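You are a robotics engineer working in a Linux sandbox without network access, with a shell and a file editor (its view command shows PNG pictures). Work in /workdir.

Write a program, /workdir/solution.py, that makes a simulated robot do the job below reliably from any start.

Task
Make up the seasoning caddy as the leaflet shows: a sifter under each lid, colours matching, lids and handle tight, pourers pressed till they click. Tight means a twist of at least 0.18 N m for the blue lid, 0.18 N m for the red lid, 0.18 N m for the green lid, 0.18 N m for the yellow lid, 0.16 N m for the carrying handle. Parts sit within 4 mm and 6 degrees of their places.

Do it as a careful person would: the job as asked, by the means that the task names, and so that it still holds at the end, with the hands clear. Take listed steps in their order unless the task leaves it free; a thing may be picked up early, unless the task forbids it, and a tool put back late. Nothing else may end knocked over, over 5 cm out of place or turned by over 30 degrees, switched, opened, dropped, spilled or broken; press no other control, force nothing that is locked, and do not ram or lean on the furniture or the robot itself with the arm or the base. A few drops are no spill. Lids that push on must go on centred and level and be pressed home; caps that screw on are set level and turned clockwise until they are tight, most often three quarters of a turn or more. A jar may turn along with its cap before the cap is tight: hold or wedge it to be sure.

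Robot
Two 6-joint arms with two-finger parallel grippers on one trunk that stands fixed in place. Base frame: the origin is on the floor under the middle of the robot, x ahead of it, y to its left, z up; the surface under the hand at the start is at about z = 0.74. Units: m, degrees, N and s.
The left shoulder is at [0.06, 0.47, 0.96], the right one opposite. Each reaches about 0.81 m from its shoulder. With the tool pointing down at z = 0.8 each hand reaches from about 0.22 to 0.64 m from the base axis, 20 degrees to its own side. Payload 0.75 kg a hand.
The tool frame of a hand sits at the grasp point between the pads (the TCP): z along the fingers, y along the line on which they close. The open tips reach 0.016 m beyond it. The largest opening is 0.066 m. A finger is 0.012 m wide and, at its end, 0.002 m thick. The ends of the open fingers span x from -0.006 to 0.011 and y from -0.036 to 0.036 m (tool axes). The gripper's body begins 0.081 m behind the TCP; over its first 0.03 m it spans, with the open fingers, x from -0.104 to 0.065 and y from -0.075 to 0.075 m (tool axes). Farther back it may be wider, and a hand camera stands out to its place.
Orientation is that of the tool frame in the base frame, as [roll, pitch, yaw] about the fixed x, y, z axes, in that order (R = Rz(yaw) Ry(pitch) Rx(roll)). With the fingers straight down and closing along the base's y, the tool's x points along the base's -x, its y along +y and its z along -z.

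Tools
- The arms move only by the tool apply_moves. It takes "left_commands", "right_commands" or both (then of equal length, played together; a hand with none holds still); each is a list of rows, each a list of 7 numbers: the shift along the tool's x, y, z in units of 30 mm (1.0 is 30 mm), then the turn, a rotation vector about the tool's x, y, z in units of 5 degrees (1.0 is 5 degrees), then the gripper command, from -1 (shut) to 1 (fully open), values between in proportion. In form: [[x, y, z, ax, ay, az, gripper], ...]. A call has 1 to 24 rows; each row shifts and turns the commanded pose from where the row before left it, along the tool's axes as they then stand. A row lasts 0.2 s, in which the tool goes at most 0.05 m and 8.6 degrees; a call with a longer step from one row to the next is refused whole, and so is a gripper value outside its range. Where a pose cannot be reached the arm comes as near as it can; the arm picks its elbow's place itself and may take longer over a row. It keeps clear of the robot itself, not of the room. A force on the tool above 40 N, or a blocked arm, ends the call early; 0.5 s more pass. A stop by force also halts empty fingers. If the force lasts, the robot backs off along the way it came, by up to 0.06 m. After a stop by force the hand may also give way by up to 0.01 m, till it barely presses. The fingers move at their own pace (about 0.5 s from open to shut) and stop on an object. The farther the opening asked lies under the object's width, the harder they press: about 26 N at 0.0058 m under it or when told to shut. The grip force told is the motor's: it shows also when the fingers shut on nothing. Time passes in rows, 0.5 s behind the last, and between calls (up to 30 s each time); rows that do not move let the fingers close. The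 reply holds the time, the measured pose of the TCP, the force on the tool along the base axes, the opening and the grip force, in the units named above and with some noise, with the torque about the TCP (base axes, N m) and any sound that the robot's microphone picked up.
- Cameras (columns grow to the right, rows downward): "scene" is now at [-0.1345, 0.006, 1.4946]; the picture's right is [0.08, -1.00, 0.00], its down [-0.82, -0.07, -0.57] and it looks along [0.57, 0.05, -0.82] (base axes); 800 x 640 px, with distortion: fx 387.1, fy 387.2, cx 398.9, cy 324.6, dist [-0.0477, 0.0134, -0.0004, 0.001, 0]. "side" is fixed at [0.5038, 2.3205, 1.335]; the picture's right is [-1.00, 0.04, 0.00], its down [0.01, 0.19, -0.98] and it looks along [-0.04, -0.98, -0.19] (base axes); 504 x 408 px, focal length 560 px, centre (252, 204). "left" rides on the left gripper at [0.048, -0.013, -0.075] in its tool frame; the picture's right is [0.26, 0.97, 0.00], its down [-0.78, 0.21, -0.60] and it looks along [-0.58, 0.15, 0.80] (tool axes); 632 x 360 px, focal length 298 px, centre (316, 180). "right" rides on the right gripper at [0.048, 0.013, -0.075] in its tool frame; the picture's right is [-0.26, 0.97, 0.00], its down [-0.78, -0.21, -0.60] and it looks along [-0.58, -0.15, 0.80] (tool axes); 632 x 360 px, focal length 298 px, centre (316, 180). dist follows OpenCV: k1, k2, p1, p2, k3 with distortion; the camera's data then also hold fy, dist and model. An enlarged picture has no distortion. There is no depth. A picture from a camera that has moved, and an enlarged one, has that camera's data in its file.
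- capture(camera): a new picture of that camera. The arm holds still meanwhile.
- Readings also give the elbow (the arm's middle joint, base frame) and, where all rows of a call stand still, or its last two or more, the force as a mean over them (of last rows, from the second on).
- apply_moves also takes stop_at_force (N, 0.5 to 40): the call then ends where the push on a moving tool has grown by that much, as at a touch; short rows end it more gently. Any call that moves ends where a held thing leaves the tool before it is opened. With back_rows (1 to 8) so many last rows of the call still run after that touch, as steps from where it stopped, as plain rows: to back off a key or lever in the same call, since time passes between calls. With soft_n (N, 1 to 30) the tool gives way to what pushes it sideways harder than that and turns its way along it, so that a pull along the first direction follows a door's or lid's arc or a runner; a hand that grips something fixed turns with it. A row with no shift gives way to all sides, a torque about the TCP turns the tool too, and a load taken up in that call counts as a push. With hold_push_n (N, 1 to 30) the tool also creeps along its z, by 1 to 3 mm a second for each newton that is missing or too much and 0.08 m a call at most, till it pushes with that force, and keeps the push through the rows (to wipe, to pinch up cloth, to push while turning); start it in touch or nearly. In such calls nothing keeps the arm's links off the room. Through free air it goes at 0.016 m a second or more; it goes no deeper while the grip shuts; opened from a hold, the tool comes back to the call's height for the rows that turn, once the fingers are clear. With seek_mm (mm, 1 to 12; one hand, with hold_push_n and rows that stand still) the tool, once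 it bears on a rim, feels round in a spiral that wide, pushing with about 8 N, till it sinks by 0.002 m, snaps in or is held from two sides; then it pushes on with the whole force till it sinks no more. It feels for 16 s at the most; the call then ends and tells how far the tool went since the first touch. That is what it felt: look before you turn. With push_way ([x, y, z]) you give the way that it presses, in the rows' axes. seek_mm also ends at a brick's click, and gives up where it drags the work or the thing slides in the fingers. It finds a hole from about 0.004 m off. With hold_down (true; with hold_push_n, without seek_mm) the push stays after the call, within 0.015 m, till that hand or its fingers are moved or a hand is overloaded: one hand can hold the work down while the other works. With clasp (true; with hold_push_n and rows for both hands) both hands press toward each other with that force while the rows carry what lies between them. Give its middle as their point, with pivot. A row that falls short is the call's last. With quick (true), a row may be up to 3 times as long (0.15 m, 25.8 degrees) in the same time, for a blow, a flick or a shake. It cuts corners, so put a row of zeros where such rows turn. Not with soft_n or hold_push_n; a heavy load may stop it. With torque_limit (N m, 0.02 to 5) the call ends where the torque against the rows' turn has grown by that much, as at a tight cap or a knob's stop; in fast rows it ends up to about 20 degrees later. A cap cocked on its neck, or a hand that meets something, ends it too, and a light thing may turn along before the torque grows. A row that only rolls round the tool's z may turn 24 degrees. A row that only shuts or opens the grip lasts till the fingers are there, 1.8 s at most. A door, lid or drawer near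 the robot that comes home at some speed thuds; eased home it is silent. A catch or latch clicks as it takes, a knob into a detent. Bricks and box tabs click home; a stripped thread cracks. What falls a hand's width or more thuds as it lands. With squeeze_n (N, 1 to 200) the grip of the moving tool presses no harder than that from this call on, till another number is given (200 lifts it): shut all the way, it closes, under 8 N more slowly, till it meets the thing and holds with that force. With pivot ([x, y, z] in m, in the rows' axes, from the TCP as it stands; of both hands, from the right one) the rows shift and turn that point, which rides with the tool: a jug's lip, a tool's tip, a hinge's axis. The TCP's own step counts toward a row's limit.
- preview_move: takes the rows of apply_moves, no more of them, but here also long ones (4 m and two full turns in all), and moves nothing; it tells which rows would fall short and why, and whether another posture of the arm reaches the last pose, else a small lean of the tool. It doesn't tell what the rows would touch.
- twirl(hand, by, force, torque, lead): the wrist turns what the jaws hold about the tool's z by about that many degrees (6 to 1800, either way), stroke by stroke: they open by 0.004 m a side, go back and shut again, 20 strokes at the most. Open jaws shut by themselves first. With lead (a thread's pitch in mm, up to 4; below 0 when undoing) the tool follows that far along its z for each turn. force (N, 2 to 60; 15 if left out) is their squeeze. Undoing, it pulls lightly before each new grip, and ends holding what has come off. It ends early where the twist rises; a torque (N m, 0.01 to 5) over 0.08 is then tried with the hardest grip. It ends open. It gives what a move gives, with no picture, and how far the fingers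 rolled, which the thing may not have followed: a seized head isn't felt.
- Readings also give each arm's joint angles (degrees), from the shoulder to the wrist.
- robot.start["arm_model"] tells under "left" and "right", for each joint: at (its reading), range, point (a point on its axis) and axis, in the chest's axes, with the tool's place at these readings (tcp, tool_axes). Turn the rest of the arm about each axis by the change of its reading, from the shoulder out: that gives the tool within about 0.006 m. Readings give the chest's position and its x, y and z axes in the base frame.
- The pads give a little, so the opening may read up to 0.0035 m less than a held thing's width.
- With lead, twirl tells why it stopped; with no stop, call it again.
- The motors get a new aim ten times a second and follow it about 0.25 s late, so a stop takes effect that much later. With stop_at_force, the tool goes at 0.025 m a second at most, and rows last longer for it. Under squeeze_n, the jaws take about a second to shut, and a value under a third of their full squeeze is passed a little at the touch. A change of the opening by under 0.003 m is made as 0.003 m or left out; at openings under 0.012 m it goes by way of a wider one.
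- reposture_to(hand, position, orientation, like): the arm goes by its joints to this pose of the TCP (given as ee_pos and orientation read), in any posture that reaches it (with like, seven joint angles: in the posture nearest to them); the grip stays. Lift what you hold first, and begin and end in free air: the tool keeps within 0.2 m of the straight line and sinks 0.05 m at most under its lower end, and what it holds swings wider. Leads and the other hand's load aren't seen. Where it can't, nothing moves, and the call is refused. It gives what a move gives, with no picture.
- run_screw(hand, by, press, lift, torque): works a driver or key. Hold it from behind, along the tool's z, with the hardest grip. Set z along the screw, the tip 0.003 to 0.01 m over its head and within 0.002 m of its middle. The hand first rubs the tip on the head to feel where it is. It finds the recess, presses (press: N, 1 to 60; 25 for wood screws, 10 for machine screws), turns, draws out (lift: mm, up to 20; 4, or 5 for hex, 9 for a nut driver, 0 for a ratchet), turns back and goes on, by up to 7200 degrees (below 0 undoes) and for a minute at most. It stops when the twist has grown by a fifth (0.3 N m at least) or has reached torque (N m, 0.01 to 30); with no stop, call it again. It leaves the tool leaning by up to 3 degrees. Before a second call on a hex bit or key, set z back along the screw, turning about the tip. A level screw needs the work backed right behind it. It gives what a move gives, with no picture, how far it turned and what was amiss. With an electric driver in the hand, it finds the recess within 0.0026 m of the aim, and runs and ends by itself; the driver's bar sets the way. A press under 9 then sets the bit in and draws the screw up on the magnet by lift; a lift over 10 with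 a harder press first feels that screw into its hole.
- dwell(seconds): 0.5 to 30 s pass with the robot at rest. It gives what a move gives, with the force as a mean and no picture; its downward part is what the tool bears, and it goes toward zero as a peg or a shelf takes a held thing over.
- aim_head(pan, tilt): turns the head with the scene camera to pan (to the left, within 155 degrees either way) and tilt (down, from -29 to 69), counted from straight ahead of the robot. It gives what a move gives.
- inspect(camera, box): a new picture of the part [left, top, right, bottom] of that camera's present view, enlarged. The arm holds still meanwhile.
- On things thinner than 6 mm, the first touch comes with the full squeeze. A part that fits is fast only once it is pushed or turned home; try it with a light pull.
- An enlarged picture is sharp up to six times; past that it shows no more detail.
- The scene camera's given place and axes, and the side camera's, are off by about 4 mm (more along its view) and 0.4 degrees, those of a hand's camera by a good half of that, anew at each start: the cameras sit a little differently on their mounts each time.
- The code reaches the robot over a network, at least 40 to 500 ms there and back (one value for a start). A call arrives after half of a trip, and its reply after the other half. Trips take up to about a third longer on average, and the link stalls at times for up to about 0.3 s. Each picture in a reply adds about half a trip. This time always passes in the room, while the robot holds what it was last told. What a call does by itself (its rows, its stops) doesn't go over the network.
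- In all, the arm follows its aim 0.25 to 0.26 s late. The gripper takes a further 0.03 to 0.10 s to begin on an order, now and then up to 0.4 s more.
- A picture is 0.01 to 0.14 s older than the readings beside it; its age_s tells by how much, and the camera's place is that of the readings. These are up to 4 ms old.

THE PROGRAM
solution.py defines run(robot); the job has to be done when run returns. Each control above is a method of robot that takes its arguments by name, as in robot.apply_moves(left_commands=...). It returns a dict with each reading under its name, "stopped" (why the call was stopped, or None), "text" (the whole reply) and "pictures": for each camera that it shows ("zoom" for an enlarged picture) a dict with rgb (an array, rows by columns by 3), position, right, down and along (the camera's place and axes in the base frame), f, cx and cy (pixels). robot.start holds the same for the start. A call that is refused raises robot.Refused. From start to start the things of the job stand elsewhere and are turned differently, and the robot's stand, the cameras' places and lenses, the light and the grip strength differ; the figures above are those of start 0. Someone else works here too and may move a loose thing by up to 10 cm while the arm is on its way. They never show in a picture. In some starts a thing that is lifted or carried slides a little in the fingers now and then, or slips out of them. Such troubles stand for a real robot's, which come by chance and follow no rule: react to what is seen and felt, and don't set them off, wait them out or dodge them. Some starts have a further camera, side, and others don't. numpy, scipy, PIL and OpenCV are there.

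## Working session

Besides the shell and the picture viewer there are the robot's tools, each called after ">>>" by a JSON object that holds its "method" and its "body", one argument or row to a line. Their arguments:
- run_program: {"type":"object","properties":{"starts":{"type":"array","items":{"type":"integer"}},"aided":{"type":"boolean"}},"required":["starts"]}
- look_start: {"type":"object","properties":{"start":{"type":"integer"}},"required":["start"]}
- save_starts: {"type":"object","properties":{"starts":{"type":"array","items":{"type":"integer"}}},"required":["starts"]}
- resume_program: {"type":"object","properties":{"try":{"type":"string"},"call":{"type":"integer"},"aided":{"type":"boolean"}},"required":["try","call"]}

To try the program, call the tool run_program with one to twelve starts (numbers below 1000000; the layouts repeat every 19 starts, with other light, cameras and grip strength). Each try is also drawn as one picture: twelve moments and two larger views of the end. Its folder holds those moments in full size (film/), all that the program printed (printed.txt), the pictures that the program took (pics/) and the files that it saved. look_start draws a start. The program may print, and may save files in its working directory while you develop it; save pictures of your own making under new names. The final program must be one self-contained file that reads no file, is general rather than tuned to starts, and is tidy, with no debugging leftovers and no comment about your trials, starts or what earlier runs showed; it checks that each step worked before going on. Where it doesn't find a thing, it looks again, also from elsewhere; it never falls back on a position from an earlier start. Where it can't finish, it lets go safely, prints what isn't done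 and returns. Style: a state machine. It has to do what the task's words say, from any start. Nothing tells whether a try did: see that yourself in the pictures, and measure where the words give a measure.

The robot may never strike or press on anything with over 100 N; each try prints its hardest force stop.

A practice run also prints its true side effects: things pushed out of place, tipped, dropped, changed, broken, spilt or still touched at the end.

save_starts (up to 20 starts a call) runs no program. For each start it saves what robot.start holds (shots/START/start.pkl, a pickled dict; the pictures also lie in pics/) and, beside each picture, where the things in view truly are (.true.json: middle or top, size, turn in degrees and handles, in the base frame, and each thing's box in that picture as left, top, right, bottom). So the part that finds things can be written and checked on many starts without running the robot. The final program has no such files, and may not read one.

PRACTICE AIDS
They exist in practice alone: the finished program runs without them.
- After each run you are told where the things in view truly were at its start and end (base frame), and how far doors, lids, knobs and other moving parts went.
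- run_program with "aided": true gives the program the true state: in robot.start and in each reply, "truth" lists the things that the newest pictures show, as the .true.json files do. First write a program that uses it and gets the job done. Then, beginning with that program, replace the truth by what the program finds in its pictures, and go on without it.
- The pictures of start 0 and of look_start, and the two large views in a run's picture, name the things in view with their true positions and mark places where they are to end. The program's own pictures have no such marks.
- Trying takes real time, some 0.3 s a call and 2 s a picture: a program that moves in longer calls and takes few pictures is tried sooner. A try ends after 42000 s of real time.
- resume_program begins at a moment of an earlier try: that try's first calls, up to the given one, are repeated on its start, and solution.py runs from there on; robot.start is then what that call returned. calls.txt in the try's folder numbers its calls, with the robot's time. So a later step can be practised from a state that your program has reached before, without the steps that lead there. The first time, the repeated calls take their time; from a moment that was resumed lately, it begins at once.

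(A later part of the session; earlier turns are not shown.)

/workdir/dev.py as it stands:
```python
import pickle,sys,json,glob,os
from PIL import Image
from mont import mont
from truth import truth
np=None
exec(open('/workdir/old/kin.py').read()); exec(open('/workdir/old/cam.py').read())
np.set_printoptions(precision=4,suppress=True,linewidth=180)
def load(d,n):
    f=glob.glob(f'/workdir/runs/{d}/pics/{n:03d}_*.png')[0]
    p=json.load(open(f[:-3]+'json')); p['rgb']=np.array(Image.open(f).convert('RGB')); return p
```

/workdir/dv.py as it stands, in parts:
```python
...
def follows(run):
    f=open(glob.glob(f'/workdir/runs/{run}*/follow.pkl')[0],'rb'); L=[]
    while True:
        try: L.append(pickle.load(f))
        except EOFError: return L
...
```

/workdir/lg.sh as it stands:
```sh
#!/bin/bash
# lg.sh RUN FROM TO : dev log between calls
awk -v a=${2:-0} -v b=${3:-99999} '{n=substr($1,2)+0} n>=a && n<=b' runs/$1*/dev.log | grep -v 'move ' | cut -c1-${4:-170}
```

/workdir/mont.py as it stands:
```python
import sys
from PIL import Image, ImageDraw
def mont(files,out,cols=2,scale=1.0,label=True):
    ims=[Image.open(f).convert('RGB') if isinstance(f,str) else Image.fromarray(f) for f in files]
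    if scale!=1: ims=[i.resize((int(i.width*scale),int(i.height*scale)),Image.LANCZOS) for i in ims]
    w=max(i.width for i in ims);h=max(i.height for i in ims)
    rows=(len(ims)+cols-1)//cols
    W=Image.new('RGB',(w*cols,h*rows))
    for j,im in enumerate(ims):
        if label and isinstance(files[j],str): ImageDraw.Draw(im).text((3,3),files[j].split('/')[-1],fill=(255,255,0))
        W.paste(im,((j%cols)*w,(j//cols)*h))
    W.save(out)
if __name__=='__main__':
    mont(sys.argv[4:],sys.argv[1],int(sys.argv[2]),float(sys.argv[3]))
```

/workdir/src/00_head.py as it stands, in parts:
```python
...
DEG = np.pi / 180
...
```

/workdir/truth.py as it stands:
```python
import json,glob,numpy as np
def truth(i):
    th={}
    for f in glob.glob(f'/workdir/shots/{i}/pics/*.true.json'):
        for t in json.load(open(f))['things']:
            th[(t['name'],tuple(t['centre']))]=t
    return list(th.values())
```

```bash
cd /workdir && cat vs.py | head -30; python3 vs.py 045_start61 0283 0285 0291 0298; cat dv.py
```

```text
# sheet of debug views: python3 vs.py RUNDIR [filter...]
import sys,glob,numpy as np
from PIL import Image
fs=[f for f in sorted(glob.glob(f'/workdir/runs/{sys.argv[1]}*/v_*.jpg')) if len(sys.argv)<3 or any(k in f.split('/')[-1] for k in sys.argv[2:])]
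ims=[np.array(Image.open(f).resize((632,360))) for f in fs[:12]]; print(len(fs))
cols=3 if len(ims)>4 else 2
ims+=[ims[0]*0]*(-len(ims)%cols)
Image.fromarray(np.vstack([np.hstack(ims[k:k+cols]) for k in range(0,len(ims),cols)])).save('/workdir/tmp/a.png')
4
import pickle,sys,json,glob,os,time
from PIL import Image
from mont import mont
from truth import truth
for _f in sorted(glob.glob('/workdir/src/*.py')): exec(compile(open(_f).read(),_f,'exec'))
np.set_printoptions(precision=4,suppress=True,linewidth=180)
def load(d,n):
    f=glob.glob(f'/workdir/runs/{d}/pics/{n:03d}_*.png')[0]
    p=json.load(open(f[:-3]+'json')); p['rgb']=np.array(Image.open(f).convert('RGB')); return p
class Fake:
    def __init__(s,start): s.start=start
def start(i): return pickle.load(open(f'/workdir/shots/{i}/start.pkl','rb'))
def dots(im,px,col=(255,0,255),r=0):
    for u in np.asarray(px).reshape(-1,2):
        if np.all(np.abs(u)<5000): cv2.circle(im,(int(round(u[0])),int(round(u[1]))),r,col,-1)
    return im

import types
def unpickle(path):
    m=types.ModuleType('<run_path>'); g=dict(globals())
    for f in ('exp/dev.py',): exec(open('/workdir/'+f).read(),g)
    m.__dict__.update(g); sys.modules['<run_path>']=m
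    return pickle.load(open(glob.glob('/workdir/runs/'+path)[0],'rb'))
def sheet(ims,out='tmp/a.png',cols=3):
    h=max(i.shape[0] for i in ims); w=max(i.shape[1] for i in ims)
    ims=[np.pad(np.clip(i,0,255).astype(np.uint8),((0,h-i.shape[0]),(0,w-i.shape[1]),(0,0))) for i in ims]
    ims=ims+[ims[0]*0]*(-len(ims)%cols)
    Image.fromarray(np.vstack([np.hstack(ims[k:k+cols]) for k in range(0,len(ims),cols)])).save(out)
def img(v,k=1): return np.ascontiguousarray(np.clip(v.rgb*k,0,255).astype(np.uint8))
def plane(v,o,u,w,ur,wr,mm=4,k=1,grid=10):
    """resample view on the plane o+a*u+b*w (mm ranges), with a grid"""
    a=np.arange(ur[0],ur[1],1/mm); b=np.arange(wr[1],wr[0],-1/mm)
    P=o+(a[None,:,None]*u+b[:,None,None]*w)*1e-3
    im=np.ascontiguousarray(np.clip(sample(v.rgb,v.project(P))*k,0,255).astype(np.uint8))
    for x in range(-300,300,grid):
        for y in range(-300,300,grid):
            c=(int(round((x-ur[0])*mm)),int(round((wr[1]-y)*mm))); cv2.circle(im,c,2 if x==0 or y==0 else 1,(255,0,255) if (x%50 and y%50) else (0,255,255),-1)
    return im
def overlay(v,part,half=None,size=360,reach=3):
    c=v.project(part.at(part.height/2)); half=half or int(v.scale(part.p)*max(.045,part.height*.62)); k=size/(2*half)
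    M=np.array([[k,0,size/2-k*c[0]],[0,k,size/2-k*c[1]]]); im=cv2.warpAffine(img(v),M,(size,size),flags=cv2.INTER_CUBIC)
    T=lambda px: px*k+M[:,2]
    for g in part.edges(v.p): dots(im,T(v.project(g[0])),(0,255,255),1)
    dots(im,T(part.trace(v,reach)[1]),(255,0,255),1)
    return im
def survey(i): return pickle.load(open(glob.glob(f'/workdir/runs/02[67]_start{19+i}/log.pkl')[0],'rb'))
def views_of(i,true=False):
    """survey views of layout i, corrected on the caddy"""
    L=survey(i); pic=L['scene']
    v=View(pic,gain=ROOM_GREY/np.median(pic['rgb'].reshape(-1,3),0))
    cad,sc=search_caddy(v,np.array([.47,.07]),0.25,np.arange(0,360,3)*DEG); gain=BAMBOO/cad.colour(v)
    z=View(L['middle'],gain=gain); cad,sh=fit_board(z,cad,(0.008,0.006,0.004,0.002))
    if true:
        t=[t for t in L['truth'] if 'caddy' in t['name']][0]; z0=z; c2=Caddy(*t['centre'][:2],cad.yaw)
        z2,e,sh2=register(z.moved(np.r_[0,0,0,c2.p-cad.p],cad.p),c2); cad=c2
    else: z2,e,sh2=register(z,cad)
    out={}
    for k in ('scene','left','middle','right'):
        out[k]=w=View(L[k],gain=gain); w.p=z2.p; w.R=z2.R
    return out,cad,L['truth'],sh2
def world_of(i):
    d=pickle.load(open('/workdir/tmp/worlds.pkl','rb'))[i]
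    w=World(Caddy(*d['caddy'])); w.trays={k:Tray(*s) for k,s in d['trays'].items()}; w.leaflet=Leaflet(*d['leaflet']); w.edge=TableEdge(*d['edge'])
    w.loose=[Part(*p) for p in d['loose']]
    return w,[Hand(Fake(start(i)),n) for n in ('left','right')]
def plot(w,path=(),size=1.6):
    r=Relief(w); im=np.uint8(np.clip((r.grown[0]-.735)*2500,0,255))[:420,150:750][::-1,::-1]
    im=np.ascontiguousarray(cv2.cvtColor(im,cv2.COLOR_GRAY2RGB))
    T=lambda p: np.int32(np.stack([599-((p[...,1]+.9)/.002-150),419-p[...,0]/.002],-1))
    cv2.polylines(im,[T(np.array([w.edge.at(0,-.6),w.edge.at(0,.6)]))],False,(0,0,255),1)
    for k,c in enumerate(path):
        if k%4==0 or k==len(path)-1: cv2.polylines(im,[T(np.array([c.at(x,y) for x,y in((.15,.075),(-.15,.075),(-.15,-.075),(.15,-.075))]))],True,(255,0,0) if k==len(path)-1 else (0,160,0),1)
    if path: dots(im,T(np.array([path[-1].site(n) for n in SPICES])),(255,255,0),3)
    return im[:340]
def follows(run):
    f=open(glob.glob(f'/workdir/runs/{run}*/follow.pkl')[0],'rb'); L=[]
    while True:
        try: L.append(pickle.load(f))
        except EOFError: return L
def hand_view(run,ck,hand,png):
    """the view of a hand at a checkpoint, from a saved picture"""
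    job=unpickle(f'{run}*/ck_{ck}.pkl'); h=[h for h in job.hands if h.name==hand][0]
    f=glob.glob(f'/workdir/runs/{run}*/pics/{png}')[0]; p=json.load(open(f[:-3]+'json')); p['rgb']=np.array(Image.open(f).convert('RGB'))
    v=View(p,h.camera(),h.gain); h.hide_fingers(v); return job,h,v

def kept(path):
    d=unpickle(path[len('/workdir/runs/'):] if path.startswith('/') else path); v=d['view']
    raw=cv2.imdecode(v.raw,1); w=View.__new__(View); w.__dict__.update(v.__dict__); w.raw=raw; w.rgb=raw*np.float32(d['gain'])
    w.hidden=np.float32(np.unpackbits(v.hidden)[:raw.shape[0]*raw.shape[1]].reshape(raw.shape[:2])); d['view']=w
    for k,p in d.items():
        if type(p).__name__=='Part': d[k]=Part(p.kind,p.colour,p.p,p.axis)
    return d
def picture_at(run,call):
    """the picture file of a call"""
    d=glob.glob(f'/workdir/runs/{run}*')[0]; calls=[int(l.split()[0]) for l in open(d+'/calls.txt') if l.split()[-1] in('capture','inspect')]
    pics=sorted(glob.glob(d+'/pics/*.png'),key=lambda f:int(os.path.basename(f).split('_')[0])); pics=[p for p in pics if int(os.path.basename(p).split('_')[0])>0]
    return dict(zip(calls[::-1],pics[::-1]))[call]
def load_view(run,ck,call,hand):
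    """held part at the place checkpoint ck, view at a later call"""
    job=unpickle(f'{run}*/ck_{ck}.pkl'); h=[h for h in job.hands if h.name==hand][0]
    f=picture_at(run,call); p=json.load(open(f[:-3]+'json')); p['rgb']=np.array(Image.open(f).convert('RGB'))
    h.q=[x for x in follows(run) if x['n']<call and x['hand']==hand][-1]['q']
    class R:
        def capture(s,camera): return dict(pictures={camera:p})
    H=Hand.__new__(Hand); H.__dict__.update(h.__dict__); H.robot=R(); H.held=Part(h.held.kind,h.held.colour,h.held.p,h.held.axis)
    return job,H,H.look()
def hand_views(run,lo=0,hi=1e9):
    """(call, job, hand, view) for each hand picture of a run, with the world of the checkpoint before it"""
    d=glob.glob(f'/workdir/runs/{run}*')[0]; calls=[int(l.split()[0]) for l in open(d+'/calls.txt') if l.split()[-1] in('capture','inspect')]
    pics=sorted(glob.glob(d+'/pics/*.png'),key=lambda f:int(os.path.basename(f).split('_')[0])); pics=[p for p in pics if int(os.path.basename(p).split('_')[0])>0]
    cks=sorted(int(f.split('_')[-1][:-4]) for f in glob.glob(d+'/ck_*.pkl')); F=follows(run); cur=None
    for n,f in sorted(zip(calls[::-1],pics[::-1])):
        name=f.split('_')[-1][:-4]
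        if name not in('left','right') or n<cks[0] or not lo<=n<=hi: continue
        ck=max(c for c in cks if c<n)
        if ck!=cur: job=unpickle(f'{run}*/ck_{ck}.pkl'); cur=ck
        h=[h for h in job.hands if h.name==name][0]; p=json.load(open(f[:-3]+'json')); p['rgb']=np.array(Image.open(f).convert('RGB'))
        H=Hand.__new__(Hand); H.__dict__.update(h.__dict__); last=[x for x in F if x['n']<n and x['hand']==name][-1]; H.q=last['q']
        H.robot=types.SimpleNamespace(capture=lambda camera:dict(pictures={camera:p}))
        H.held=h.held and last['held'] and Part(h.held.kind,h.held.colour,h.held.p,h.held.axis); H.width=h.width if H.held else OPEN
        yield n,fresh(job.world),H,H.look()
def fresh(w):
    P=lambda p:Part(p.kind,p.colour,p.p,p.axis)
    W=World(Caddy(*w.caddy.state)); W.trays={k:Tray(*t.state) for k,t in w.trays.items()}; W.leaflet=Leaflet(*w.leaflet.state); W.edge=TableEdge(*w.edge.state)
    W.loose=[P(p) for p in w.loose]; W.fitted={k:P(p) for k,p in w.fitted.items()}; return W
```

View /workdir/tmp/a.png

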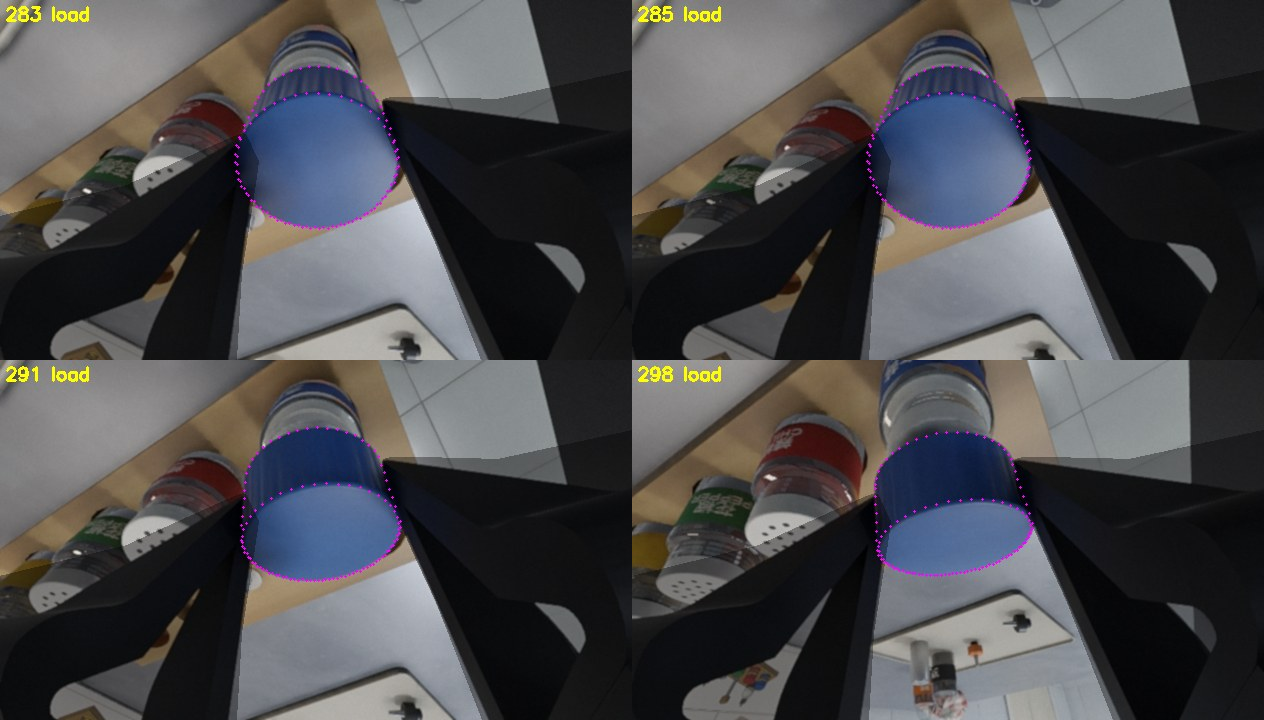

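```bash
cd /workdir && ./lg.sh 045_start61 0 230 190 | grep -v checkpoint | head -70; cat > t38.py <<'E'
from dv import *
for f in follows('045_start61'):
    if 281<=f['n']<=306:
        print(f['n'],f['hand'],f['free'],np.array(f['force']),'q',f['q']/DEG,'err',(f['q']-f['qs'][-1])/DEG,'F',f['F'])
E
python3 t38.py
```

```text
[10 7s]   caddy scene True [-0.06 -0.11 -0.  ] [450.64 166.6  199.44]
[52 127s]   caddy scene True [-0.  0.  0.] [450.64 166.6  199.44]
[68 168s]   caddy scene True [3.02 1.96 0.  ] [393.65  78.56 354.44]
[70 182s]   refind blue jar [-0.06  0.13  0.08] turn 0 plain 0.91 TRUE-est [-1.1 -8.2 -0.1] tilt 0/0
[78 194s]   load blue jar shift [-1.24 -0.18 -1.31] axis [ 0.46 -0.18 -0.17] clar 0.85 w 44.8 ang 20 TRUE-est [-3.7 -6.  -1.6] tilt 0/1 True
[80 196s]   load blue jar shift [-0.05  0.01 -0.39] axis [ 0.18 -0.07 -0.07] clar 0.84 w 44.8 ang 20 TRUE-est [-4.  -6.3 -2. ] tilt 1/1 True
[89 206s]   seated blue jar l20 [0.2  0.36 1.89] [-0.07  0.24] plain 0.90 TRUE-est [-3.9 -6.7 -1.9] tilt 0/0
[94 215s]   caddy scene True [-0.26 -0.   -0.03] [393.67  78.57 354.43]
[96 228s]   refind red jar [ 0.04 -0.08  0.05] turn 0 plain 0.85 TRUE-est [ 1.  -7.  -0.1] tilt 0/0
[104 242s]   load red jar shift [ 0.59 -0.39 -0.9 ] axis [-0.24  0.2   0.09] clar 0.73 w 44.8 ang 20 TRUE-est [-4.3 -6.9 -1.4] tilt 0/0 True
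[106 244s]   load red jar shift [ 0.   -0.01 -0.26] axis [ 0.07 -0.05 -0.02] clar 0.73 w 44.8 ang 20 TRUE-est [-4.  -6.9 -1.5] tilt 1/1 True
[112 252s]   seated red jar l20 [-0.37 -0.62  1.85] [-0.18 -0.04] plain 0.76 TRUE-est [-4.3 -7.3 -1.8] tilt 0/0
[117 261s]   caddy scene True [-0.52  0.2  -0.1 ] [393.71  78.55 354.44]
[119 274s]   refind green jar [-0.1   0.22  0.05] turn 0 plain 0.84 TRUE-est [ 0.2 -7.5 -0.1] tilt 0/0
[128 288s]   load green jar shift [ 0.77  0.36 -0.86] axis [-0.55 -0.63  0.2 ] clar 0.79 w 44.4 ang 20 TRUE-est [-4.7 -7.1 -1.2] tilt 1/1 True
[130 289s]   load green jar shift [-0.03  0.01 -0.17] axis [ 0.07 -0.08 -0.03] clar 0.78 w 44.4 ang 20 TRUE-est [-4.5 -7.5 -0.5] tilt 1/0 True
[138 298s]   seated green jar l20 [0.77 1.12 0.4 ] [ 0.03 -0.24] plain 0.84 TRUE-est [-4.8 -7.3 -0.4] tilt 0/0
[143 308s]   caddy scene True [-0.03 -0.01 -0.12] [393.71  78.53 354.44]
[145 320s]   refind yellow jar [ 0.14 -0.23  0.09] turn 0 plain 0.90 TRUE-est [ 0.6 -5.4 -0.2] tilt 0/0
[155 335s]   load yellow jar shift [ 0.21 -0.33 -1.39] axis [-0.02  0.06  0.01] clar 0.87 w 44.8 ang 20 TRUE-est [-4.8 -7.9 -1.5] tilt 0/0 True
[157 336s]   load yellow jar shift [-0.06 -0.01 -0.28] axis [ 0.15 -0.04 -0.06] clar 0.87 w 44.8 ang 20 TRUE-est [-4.1 -8.4 -1.8] tilt 1/1 True
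[163 344s]   seated yellow jar l20 [-0.15  0.44  1.62] [ 0.09 -0.03] plain 0.91 TRUE-est [-4.  -8.7 -1.6] tilt 0/0
[168 354s]   caddy scene True [-0.4   0.39 -0.19] [393.71  78.57 354.46]
[171 364s]   refind sifter [ 0.19 -0.61 -0.29] turn 0 plain 0.94 TRUE-est [-6.9 -7.   0.3] tilt 0/0
[178 374s]   load sifter shift [-0.41 -0.2  -0.47] axis [-0.43  0.17  0.  ] clar 0.90 w 36.4 ang 0 TRUE-est [-5.2 -6.   0.2] tilt 0/0 True
[180 375s]   load sifter shift [-0.02  0.04  0.02] axis [-0.06  0.09  0.  ] clar 0.88 w 36.4 ang 0 TRUE-est [-4.9 -6.2 -0.2] tilt 0/0 True
[188 384s]   seated sifter r0 [ 1.48 -2.04  0.19] [0.16 0.44] plain 0.91 TRUE-est [-4.7 -5.9 -0.2] tilt 0/0
[193 394s]   caddy scene True [ 0.1  -0.02  0.03] [393.71  78.58 354.46]
[196 405s]   refind sifter [ 0.8  -0.34 -0.09] turn 0 plain 0.88 TRUE-est [-6.7 -7.3  0.1] tilt 0/0
[206 418s]   load sifter shift [-0.56 -0.21 -0.9 ] axis [-0.05 -0.89  0.02] clar 0.83 w 36.6 ang 10 TRUE-est [-5.3 -6.4 -0.3] tilt 0/1 True
[208 420s]   load sifter shift [-0.06  0.04  0.04] axis [-0.06 -0.12  0.01] clar 0.82 w 36.6 ang 10 TRUE-est [-5.3 -6.7  0.2] tilt 1/0 True
[217 429s]   seated sifter r10 [ 2.27 -0.36 -0.05] [0.16 0.51] plain 1.00 TRUE-est [-5.7 -6.1  0.1] tilt 0/1
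[222 440s]   caddy scene True [-0.63 -0.22 -0.04] [393.71  78.58 354.46]
[225 449s]   refind sifter [ 0.49 -0.4  -0.38] turn 0 plain 0.90 TRUE-est [-8.8 -7.4  0.4] tilt 0/0
281 right True [0 0 0] q [39.4745 51.2009 58.4579  1.5918 70.2612  2.    ] err [-0.0161  0.5267  0.1282 -0.1789  0.228  -0.0677] F [ 0.8 -0.4 -4.5]
282 right True [0 0 0] q [67.4691 47.8358 52.0911  0.9894 79.1246  0.3   ] err [ 0.0961 -0.0508  0.2187 -0.0885  0.0428  0.1257] F [0.7 0.6 3. ]
284 right True [0 0 0] q [67.4497 49.0608 51.8144  0.9822 78.8825  0.3   ] err [-0.0352  0.0214  0.4706  0.0487 -0.2179  0.0022] F [ -7.  -14.6   0.6]
286 right True [0 0 0] q [67.4687 49.429  51.5818  0.9891 78.7667  0.3   ] err [-0.0162 -0.0124  0.2795  0.1307 -0.1923 -0.0034] F [ -6.5 -14.2   0. ]
287 right False [0 0 0] q [67.3317 49.8478 51.4845  0.8108 76.6601  0.3   ] err [-0.137  -0.8569 -1.308  -0.1273  0.4543  0.0414] F [ 0.3  2.6 15.3]
288 right False [-0. -0. -4.] q [67.5084 50.1212 51.48    0.0029 76.6693  0.6   ] err [-0.3449 -0.5941 -1.3206  0.0134  0.4821 -0.2884] F [ 2.4  4.5 18.5]
289 right False [0 0 0] q [67.4983 49.6394 49.5887  0.8994 80.8673  0.5   ] err [-0.0101  0.7404 -0.8052  0.1174  0.4577  0.1545] F [ 2.3  5.7 -4. ]
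290 right True [0 0 0] q [67.5288 49.4771 50.2919  0.9101 79.604   0.4   ] err [ 0.0305  0.26   -0.6608  0.0921  0.0711  0.0734] F [ 5.2 15.5 -0.9]
292 right True [0 0 0] q [66.7232 36.1339 78.3023  3.0059 47.3913 -1.4   ] err [-0.2319  0.3686 -0.5741  0.1625  0.5088 -0.0678] F [ 4.8 12.2 -3.4]
293 right True [0 0 0] q [66.7039 35.8403 78.7709  3.8014 46.8669 -2.2   ] err [-0.0193  0.0755 -0.1056  0.1905 -0.0428 -0.1237] F [ 4.7 12.5 -2.2]
294 right False [0 0 0] q [66.7296 36.2367 79.6013  3.4072 44.3905 -2.1   ] err [ 0.0257 -1.3391 -0.2006 -0.4604  0.2095  0.2783] F [-2.7 -7.5 14.4]
295 right False [-0. -0. -4.] q [66.7291 36.3767 79.3637  3.4079 44.6821 -2.2   ] err [-0.0005 -1.1991 -0.4381 -0.3704  0.5044  0.0899] F [ -5.3 -10.1  20.3]
296 right False [0 0 0] q [66.6846 35.169  78.0486  3.1965 48.3408 -1.4   ] err [-0.0445  0.2484 -0.2618 -0.3072  0.0237  0.5462] F [ 0.9 -0.5 -5.2]
297 right True [0 0 0] q [66.7106 35.6277 78.1645  3.3033 47.6661 -1.7   ] err [ 0.0259  0.1137 -0.3289  0.0057  0.1298  0.1781] F [0.2 1.3 2.8]
299 right True [0 0 0] q [66.257  31.9418 88.2778  5.8921 32.9758 -4.6   ] err [ 0.0544  0.2414 -0.5314 -0.7944  0.5683  0.5191] F [ 2.9 11.1 -2.9]
300 right True [0 0 0] q [66.2181 31.7802 88.7462  6.0047 32.3722 -4.6   ] err [-0.0389  0.0816 -0.064  -0.4368 -0.0201  0.2651] F [ 5.5 10.3 -2.7]
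301 right True [0 0 0] q [66.225  31.7506 88.7683  6.7054 32.4705 -4.9   ] err [ 0.0069  0.0507 -0.0412  0.0886  0.0673  0.1469] F [-0.2  2.2 -4.6]
302 right False [0 0 0] q [66.2558 32.6002 89.0175  6.6918 29.9088 -5.2   ] err [ 0.0308 -1.1626 -0.523  -0.4477  0.2816  0.4441] F [-1.3 -1.1 13.9]
303 right False [-0. -0. -4.] q [66.2356 32.699  89.0681  6.8067 29.6625 -5.8   ] err [-0.0202 -1.0629 -0.4731 -0.1825  0.0447 -0.3133] F [-3.4 -4.1 19.1]
304 right False [0 0 0] q [66.2233 30.3015 89.0294  6.2063 33.5572 -4.8   ] err [-0.0123 -0.4242  0.6818 -0.0862 -0.2679 -0.1187] F [-0.2  0.4 -5.3]
305 right True [0 0 0] q [66.2645 30.7465 88.9879  7.5124 32.2851 -5.7   ] err [ 0.0412 -0.3997  0.0608 -0.0843 -0.6066  0.1339] F [-0.7  1.   2.8]
```

```bash
cd /workdir && for r in 045_start66 045_start52 045_start50 044_start39; do echo == $r; ./lg.sh $r 0 9999 200 | awk '/checkpoint place/{if(n)print name,n,ease,seat; name=$5" "$6" "$8; n=0; ease=0; seat=""} /  load/{n++} /ease Fz/{if(seat=="")ease++} /seated/{if(seat==""){seat=$0; sub(/.*seated/,"",seat)}} END{print name,n,ease,seat}' | cut -c1-150; done
```

```text
== 045_start66
blue jar  2 0  blue jar l20 [ 0.39 -0.54  1.49] [-0.29  0.29] plain 0.88 TRUE-est [ 3.1  3.6 -1.5] tilt 0/0
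red jar  2 0  red jar l20 [ 0.35 -0.23  1.79] [-0.56 -0.17] plain 0.87 TRUE-est [ 4.5  4.1 -1.8] tilt 0/1
green jar  3 0  green jar l20 [ 0.51 -1.01  1.34] [-0.32 -0.06] plain 0.81 TRUE-est [ 3.9  4.4 -1.3] tilt 0/0
yellow jar  2 0  yellow jar l20 [-1.48  0.19  1.08] [ 0.21 -0.03] plain 0.86 TRUE-est [ 3.8  5.1 -1.1] tilt 0/0
sifter on blue 2 0  sifter r0 [ 0.08 -1.38 -0.36] [0.41 0.47] plain 0.92 TRUE-est [3.4 5.  0.4] tilt 0/1
sifter on red 2 0  sifter r10 [ 0.31 -0.23 -0.6 ] [0.17 0.31] plain 1.00 TRUE-est [3.1 5.8 0.6] tilt 0/0
sifter on green 2 0  sifter r20 [ 1.3  -0.74 -0.64] [0.06 0.09] plain 1.00 TRUE-est [3.  5.6 0.6] tilt 0/0
sifter on yellow 2 0  sifter r40 [ 0.18  0.12 -0.53] [-0.2  -0.07] plain 0.97 TRUE-est [3.1 6.2 0.5] tilt 0/0
blue lid  2 0  blue lid r0 [-0.43 -0.98  0.53] [-0.18  0.12] plain 0.75 TRUE-est [3.7 5.6 0.2] tilt 0/0
red lid  2 0  red lid r10 [-0.48 -0.03  0.71] [0.32 0.36] plain 0.79 TRUE-est [ 3.6  5.6 -0. ] tilt 0/0
green lid  2 0  green lid r20 [0.15 0.38 0.82] [-0.06  0.16] plain 0.70 TRUE-est [ 3.   6.1 -0.1] tilt 0/0
yellow lid  2 0  yellow lid r40 [-0.1   0.46  0.28] [-1.13 -0.68] plain 0.81 TRUE-est [3.1 5.3 0.4] tilt 0/1
black cruet  2 0  black cruet l20 [ 0.24 -0.89  0.22] [-1.06  0.96] plain 0.80 TRUE-est [ 3.   4.8 -0.2] tilt 0/1
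orange cruet  2 0  orange cruet l20 [ 0.51 -1.11 -1.51] [-0.67  0.25] plain 0.87 TRUE-est [2.8 6.1 1.5] tilt 0/1
black pourer  2 0  black pourer l45 [ 0.58 -0.79 -1.34] [-0.69  0.34] plain 0.82 
orange pourer  2 0  orange pourer l55 [-0.63 -0.15 -1.42] [0.12 0.33] plain 0.68 
holder   2 0  holder l20 [-0.61 -0.08  1.06] [-0.19  0.06] plain 0.64 TRUE-est [ 4.4  4.2 -1.6] tilt 0/0
handle   2 0  handle r-70 [-0.25  0.25  0.36] [-0.   -0.11] plain 0.63 
== 045_start52
blue jar  2 0  blue jar l20 [0.22 0.16 0.8 ] [-0.81 -0.15] plain 0.88 TRUE-est [-1.5 -4.5 -1.8] tilt 1/1
red jar  4 0  red jar l20 [-0.42 -0.53  0.48] [-1.04 -0.67] plain 0.90 TRUE-est [-1.3 -4.2 -1.5] tilt 1/1
green jar  5 0  green jar l20 [-0.79 -1.12  0.58] [-0.45 -0.8 ] plain 0.68 TRUE-est [-1.2 -3.6 -0.6] tilt 1/1
yellow jar  4 1  yellow jar l30 [-1.89  1.19 -0.22] [ 0.57 -0.25] plain 0.73 TRUE-est [-1.8 -2.9  0.2] tilt 0/1
sifter on blue 2 0  sifter r10 [ 0.87  0.31 -0.03] [0.17 0.25] plain 0.95 TRUE-est [-1.4 -2.8  0. ] tilt 0/0
sifter on red 2 0  sifter r10 [ 0.61  0.72 -0.35] [-0.07  0.42] plain 0.99 TRUE-est [-2.  -2.4  0.3] tilt 0/0
sifter on green 2 0  sifter r20 [ 0.33  0.28 -0.05] [-0.07  0.16] plain 1.00 TRUE-est [-0.8 -2.4  0. ] tilt 0/0
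sifter on yellow 2 1  sifter r30 [-0.3   0.61 -0.08] [-0.12  0.01] plain 0.97 TRUE-est [-1.7 -2.2  0.1] tilt 0/0
blue lid  2 0  blue lid r10 [-0.23 -0.07  0.54] [-0.14 -0.04] plain 0.75 TRUE-est [-1.6 -3.2  0.2] tilt 0/0
red lid  2 0  red lid r10 [0.31 1.05 1.21] [-0.36  1.1 ] plain 0.78 TRUE-est [-1.8 -1.9 -0.5] tilt 0/1
green lid  2 0  green lid r20 [0.29 1.03 0.9 ] [-0.81  0.5 ] plain 0.74 TRUE-est [-1.2 -1.9 -0.2] tilt 0/1
yellow lid  2 0  yellow lid r30 [ 0.85 -0.59  0.91] [-1.11 -0.38] plain 0.81 TRUE-est [-0.8 -1.9 -0.2] tilt 0/1
black cruet  2 0  black cruet l20 [ 0.7   0.17 -0.56] [-1.06  1.08] plain 0.85 TRUE-est [-2.6 -3.1  0.6] tilt 0/2
orange cruet  2 0  orange cruet l20 [-0.47  0.41 -0.13] [-0.86  0.3 ] plain 0.78 TRUE-est [-2.1 -2.5  0.1] tilt 0/1
black pourer  2 0  black pourer l45 [-0.2  2.  -1.6] [-0.67 -0.32] plain 0.89 
orange pourer  2 0  orange pourer l75 [-1.14 -0.28 -1.39] [0.41 0.17] plain 0.63 
holder   2 0  holder l20 [-0.36 -0.27  1.06] [-0.27  0.21] plain 0.65 TRUE-est [-0.9 -3.5 -1.6] tilt 0/0
handle   2 0  handle r-90 [-0.08  0.82 -0.07] [-0.02 -0.26] plain 0.69 
== 045_start50
blue jar  2 0  blue jar l20 [-0.65  0.03  0.39] [0.07 0.21] plain 0.90 TRUE-est [-0.9 -0.3 -0.4] tilt 0/0
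red jar  2 0  red jar l20 [-0.3  -0.1   0.45] [-0.16 -0.11] plain 0.83 TRUE-est [-0.6  0.2 -0.4] tilt 0/0
green jar  2 0  green jar l20 [ 0.22 -0.35  1.6 ] [-0.33  0.03] plain 0.83 TRUE-est [-0.2 -0.4 -1.6] tilt 0/0
yellow jar  2 0  yellow jar l20 [-0.38 -0.52  2.23] [-0.16 -0.05] plain 0.84 TRUE-est [ 0.4 -1.1 -2.2] tilt 0/0
sifter on blue 2 0  sifter r10 [-0.56 -1.2  -0.19] [0.33 0.01] plain 0.91 TRUE-est [-1.1  0.3  0.2] tilt 0/0
sifter on red 2 0  sifter r10 [ 0.18 -0.92 -0.  ] [0.35 0.37] plain 0.99 TRUE-est [-0.5 -0.6  0. ] tilt 0/1
sifter on green 2 0  sifter r20 [-0.64 -1.23 -0.15] [0.19 0.08] plain 1.00 TRUE-est [-0.9  0.2  0.2] tilt 0/0
sifter on yellow 2 0  sifter r40 [ 0.32 -0.73 -0.68] [-0.39 -0.07] plain 0.94 TRUE-est [-0.8 -0.6  0.7] tilt 0/0
blue lid  2 0  blue lid r10 [-0.21 -0.87  1.03] [0.03 0.15] plain 0.74 TRUE-est [-0.5 -0.3 -0.3] tilt 0/0
red lid  2 0  red lid r20 [ 0.65 -0.15  0.87] [0.   0.31] plain 0.78 TRUE-est [-0.9 -0.3 -0.2] tilt 0/0
green lid  3 0  green lid r30 [-0.07  0.16  0.4 ] [-0.38  0.35] plain 0.75 TRUE-est [-1.1  0.2  0.3] tilt 0/1
yellow lid  2 0  yellow lid r40 [0.73 0.83 0.01] [-0.62 -0.46] plain 0.82 TRUE-est [-0.8 -0.2  0.7] tilt 0/1
black cruet  2 0  black cruet l20 [ 0.38  0.1  -1.96] [-0.91  0.74] plain 0.82 TRUE-est [-2.3  0.5  2. ] tilt 0/1
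orange cruet  2 0  orange cruet l20 [0.58 0.65 0.13] [-1.2   0.04] plain 0.75 TRUE-est [-1.3 -0.6 -0.1] tilt 0/1
black pourer  2 0  black pourer l45 [ 0.21  3.17 -1.55] [-0.55 -0.3 ] plain 0.83 
orange pourer  2 0  orange pourer l45 [ 0.48 -0.1  -0.61] [-0.56  0.38] plain 0.71 
holder   2 0  holder l20 [-0.79  0.01  1.53] [-0.14  0.11] plain 0.63 TRUE-est [-0.1 -1.4 -2. ] tilt 0/0
handle   2 0  handle r-70 [-0.45  1.23  0.1 ] [ 0.13 -0.11] plain 0.66 
== 044_start39
blue jar  2 1  blue jar [ 0.54 -0.73  2.32] [-0.1  0.1] plain 0.80 TRUE-est [ 2.9 -3.  -2.3] tilt 0/0
red jar  2 0  red jar [-0.13 -0.43  1.14] [-0.01 -0.07] plain 0.60 TRUE-est [ 3.  -3.1 -1.1] tilt 0/0
green jar  2 0  green jar [-0.18 -0.77  0.56] [-0.16 -0.11] plain 0.72 TRUE-est [ 3.2 -4.2 -0.6] tilt 0/0
yellow jar  2 0  yellow jar [ 0.41 -0.67  1.75] [-0.06  0.12] plain 0.91 TRUE-est [ 3.4 -4.4 -1.7] tilt 0/0
sifter on blue 2 1  sifter [ 0.32 -0.27  0.26] [0.29 0.31] plain 0.95 TRUE-est [ 2.7 -2.3 -0.3] tilt 0/0
sifter on red 2 0  sifter [-0.16 -1.06 -0.46] [-0.03  0.07] plain 1.00 TRUE-est [ 2.5 -2.7  0.5] tilt 0/0
sifter on green 2 0  sifter [-0.6  -0.45 -0.55] [0.08 0.09] plain 1.00 TRUE-est [ 2.6 -2.4  0.5] tilt 0/0
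sifter on yellow 2 0  sifter [-1.11 -0.72 -0.62] [-0.14 -0.19] plain 1.00 TRUE-est [ 2.9 -3.2  0.6] tilt 0/0
blue lid  2 0  blue lid [ 0.59 -0.02  0.36] [0.4 0. ] plain 0.86 TRUE-est [ 3.4 -1.9  0.3] tilt 0/0
red lid  2 1  red lid [ 0.25 -0.72  0.48] [0.13 0.08] plain 0.94 TRUE-est [ 2.6 -2.2  0.2] tilt 0/0
green lid  2 0  green lid [-0.2  -0.3  -0.22] [-0.49  0.09] plain 0.73 TRUE-est [ 2.1 -2.4  0.9] tilt 0/1
yellow lid  2 1  yellow lid [ 0.13 -0.32  0.12] [-0.48 -0.37] plain 0.99 TRUE-est [ 2.8 -3.3  0.6] tilt 0/1
black cruet  2 0  black cruet [-0.95  0.55  0.01] [ 0.15 -0.18] plain 0.77 TRUE-est [ 4.1 -4.2 -0. ] tilt 0/0
orange cruet  2 0  orange cruet [-0.06  0.48 -2.4 ] [-0.65  0.07] plain 0.79 TRUE-est [ 2.9 -3.3  2.4] tilt 0/1
black pourer  2 0  black pourer [ 0.17 -1.09 -1.81] [-0.52  0.29] plain 0.79 
orange pourer  2 0  orange pourer [-1.19  0.76 -0.9 ] [-0.5   0.12] plain 0.77 
holder   2 0  holder [1.34 0.24 0.4 ] [-1.65  0.36] plain 0.79 TRUE-est [ 2.  -2.9 -0.9] tilt 0/2
handle   3 0  handle [0.11 0.28 0.49] [ 0.13 -0.11] plain 0.61 
```

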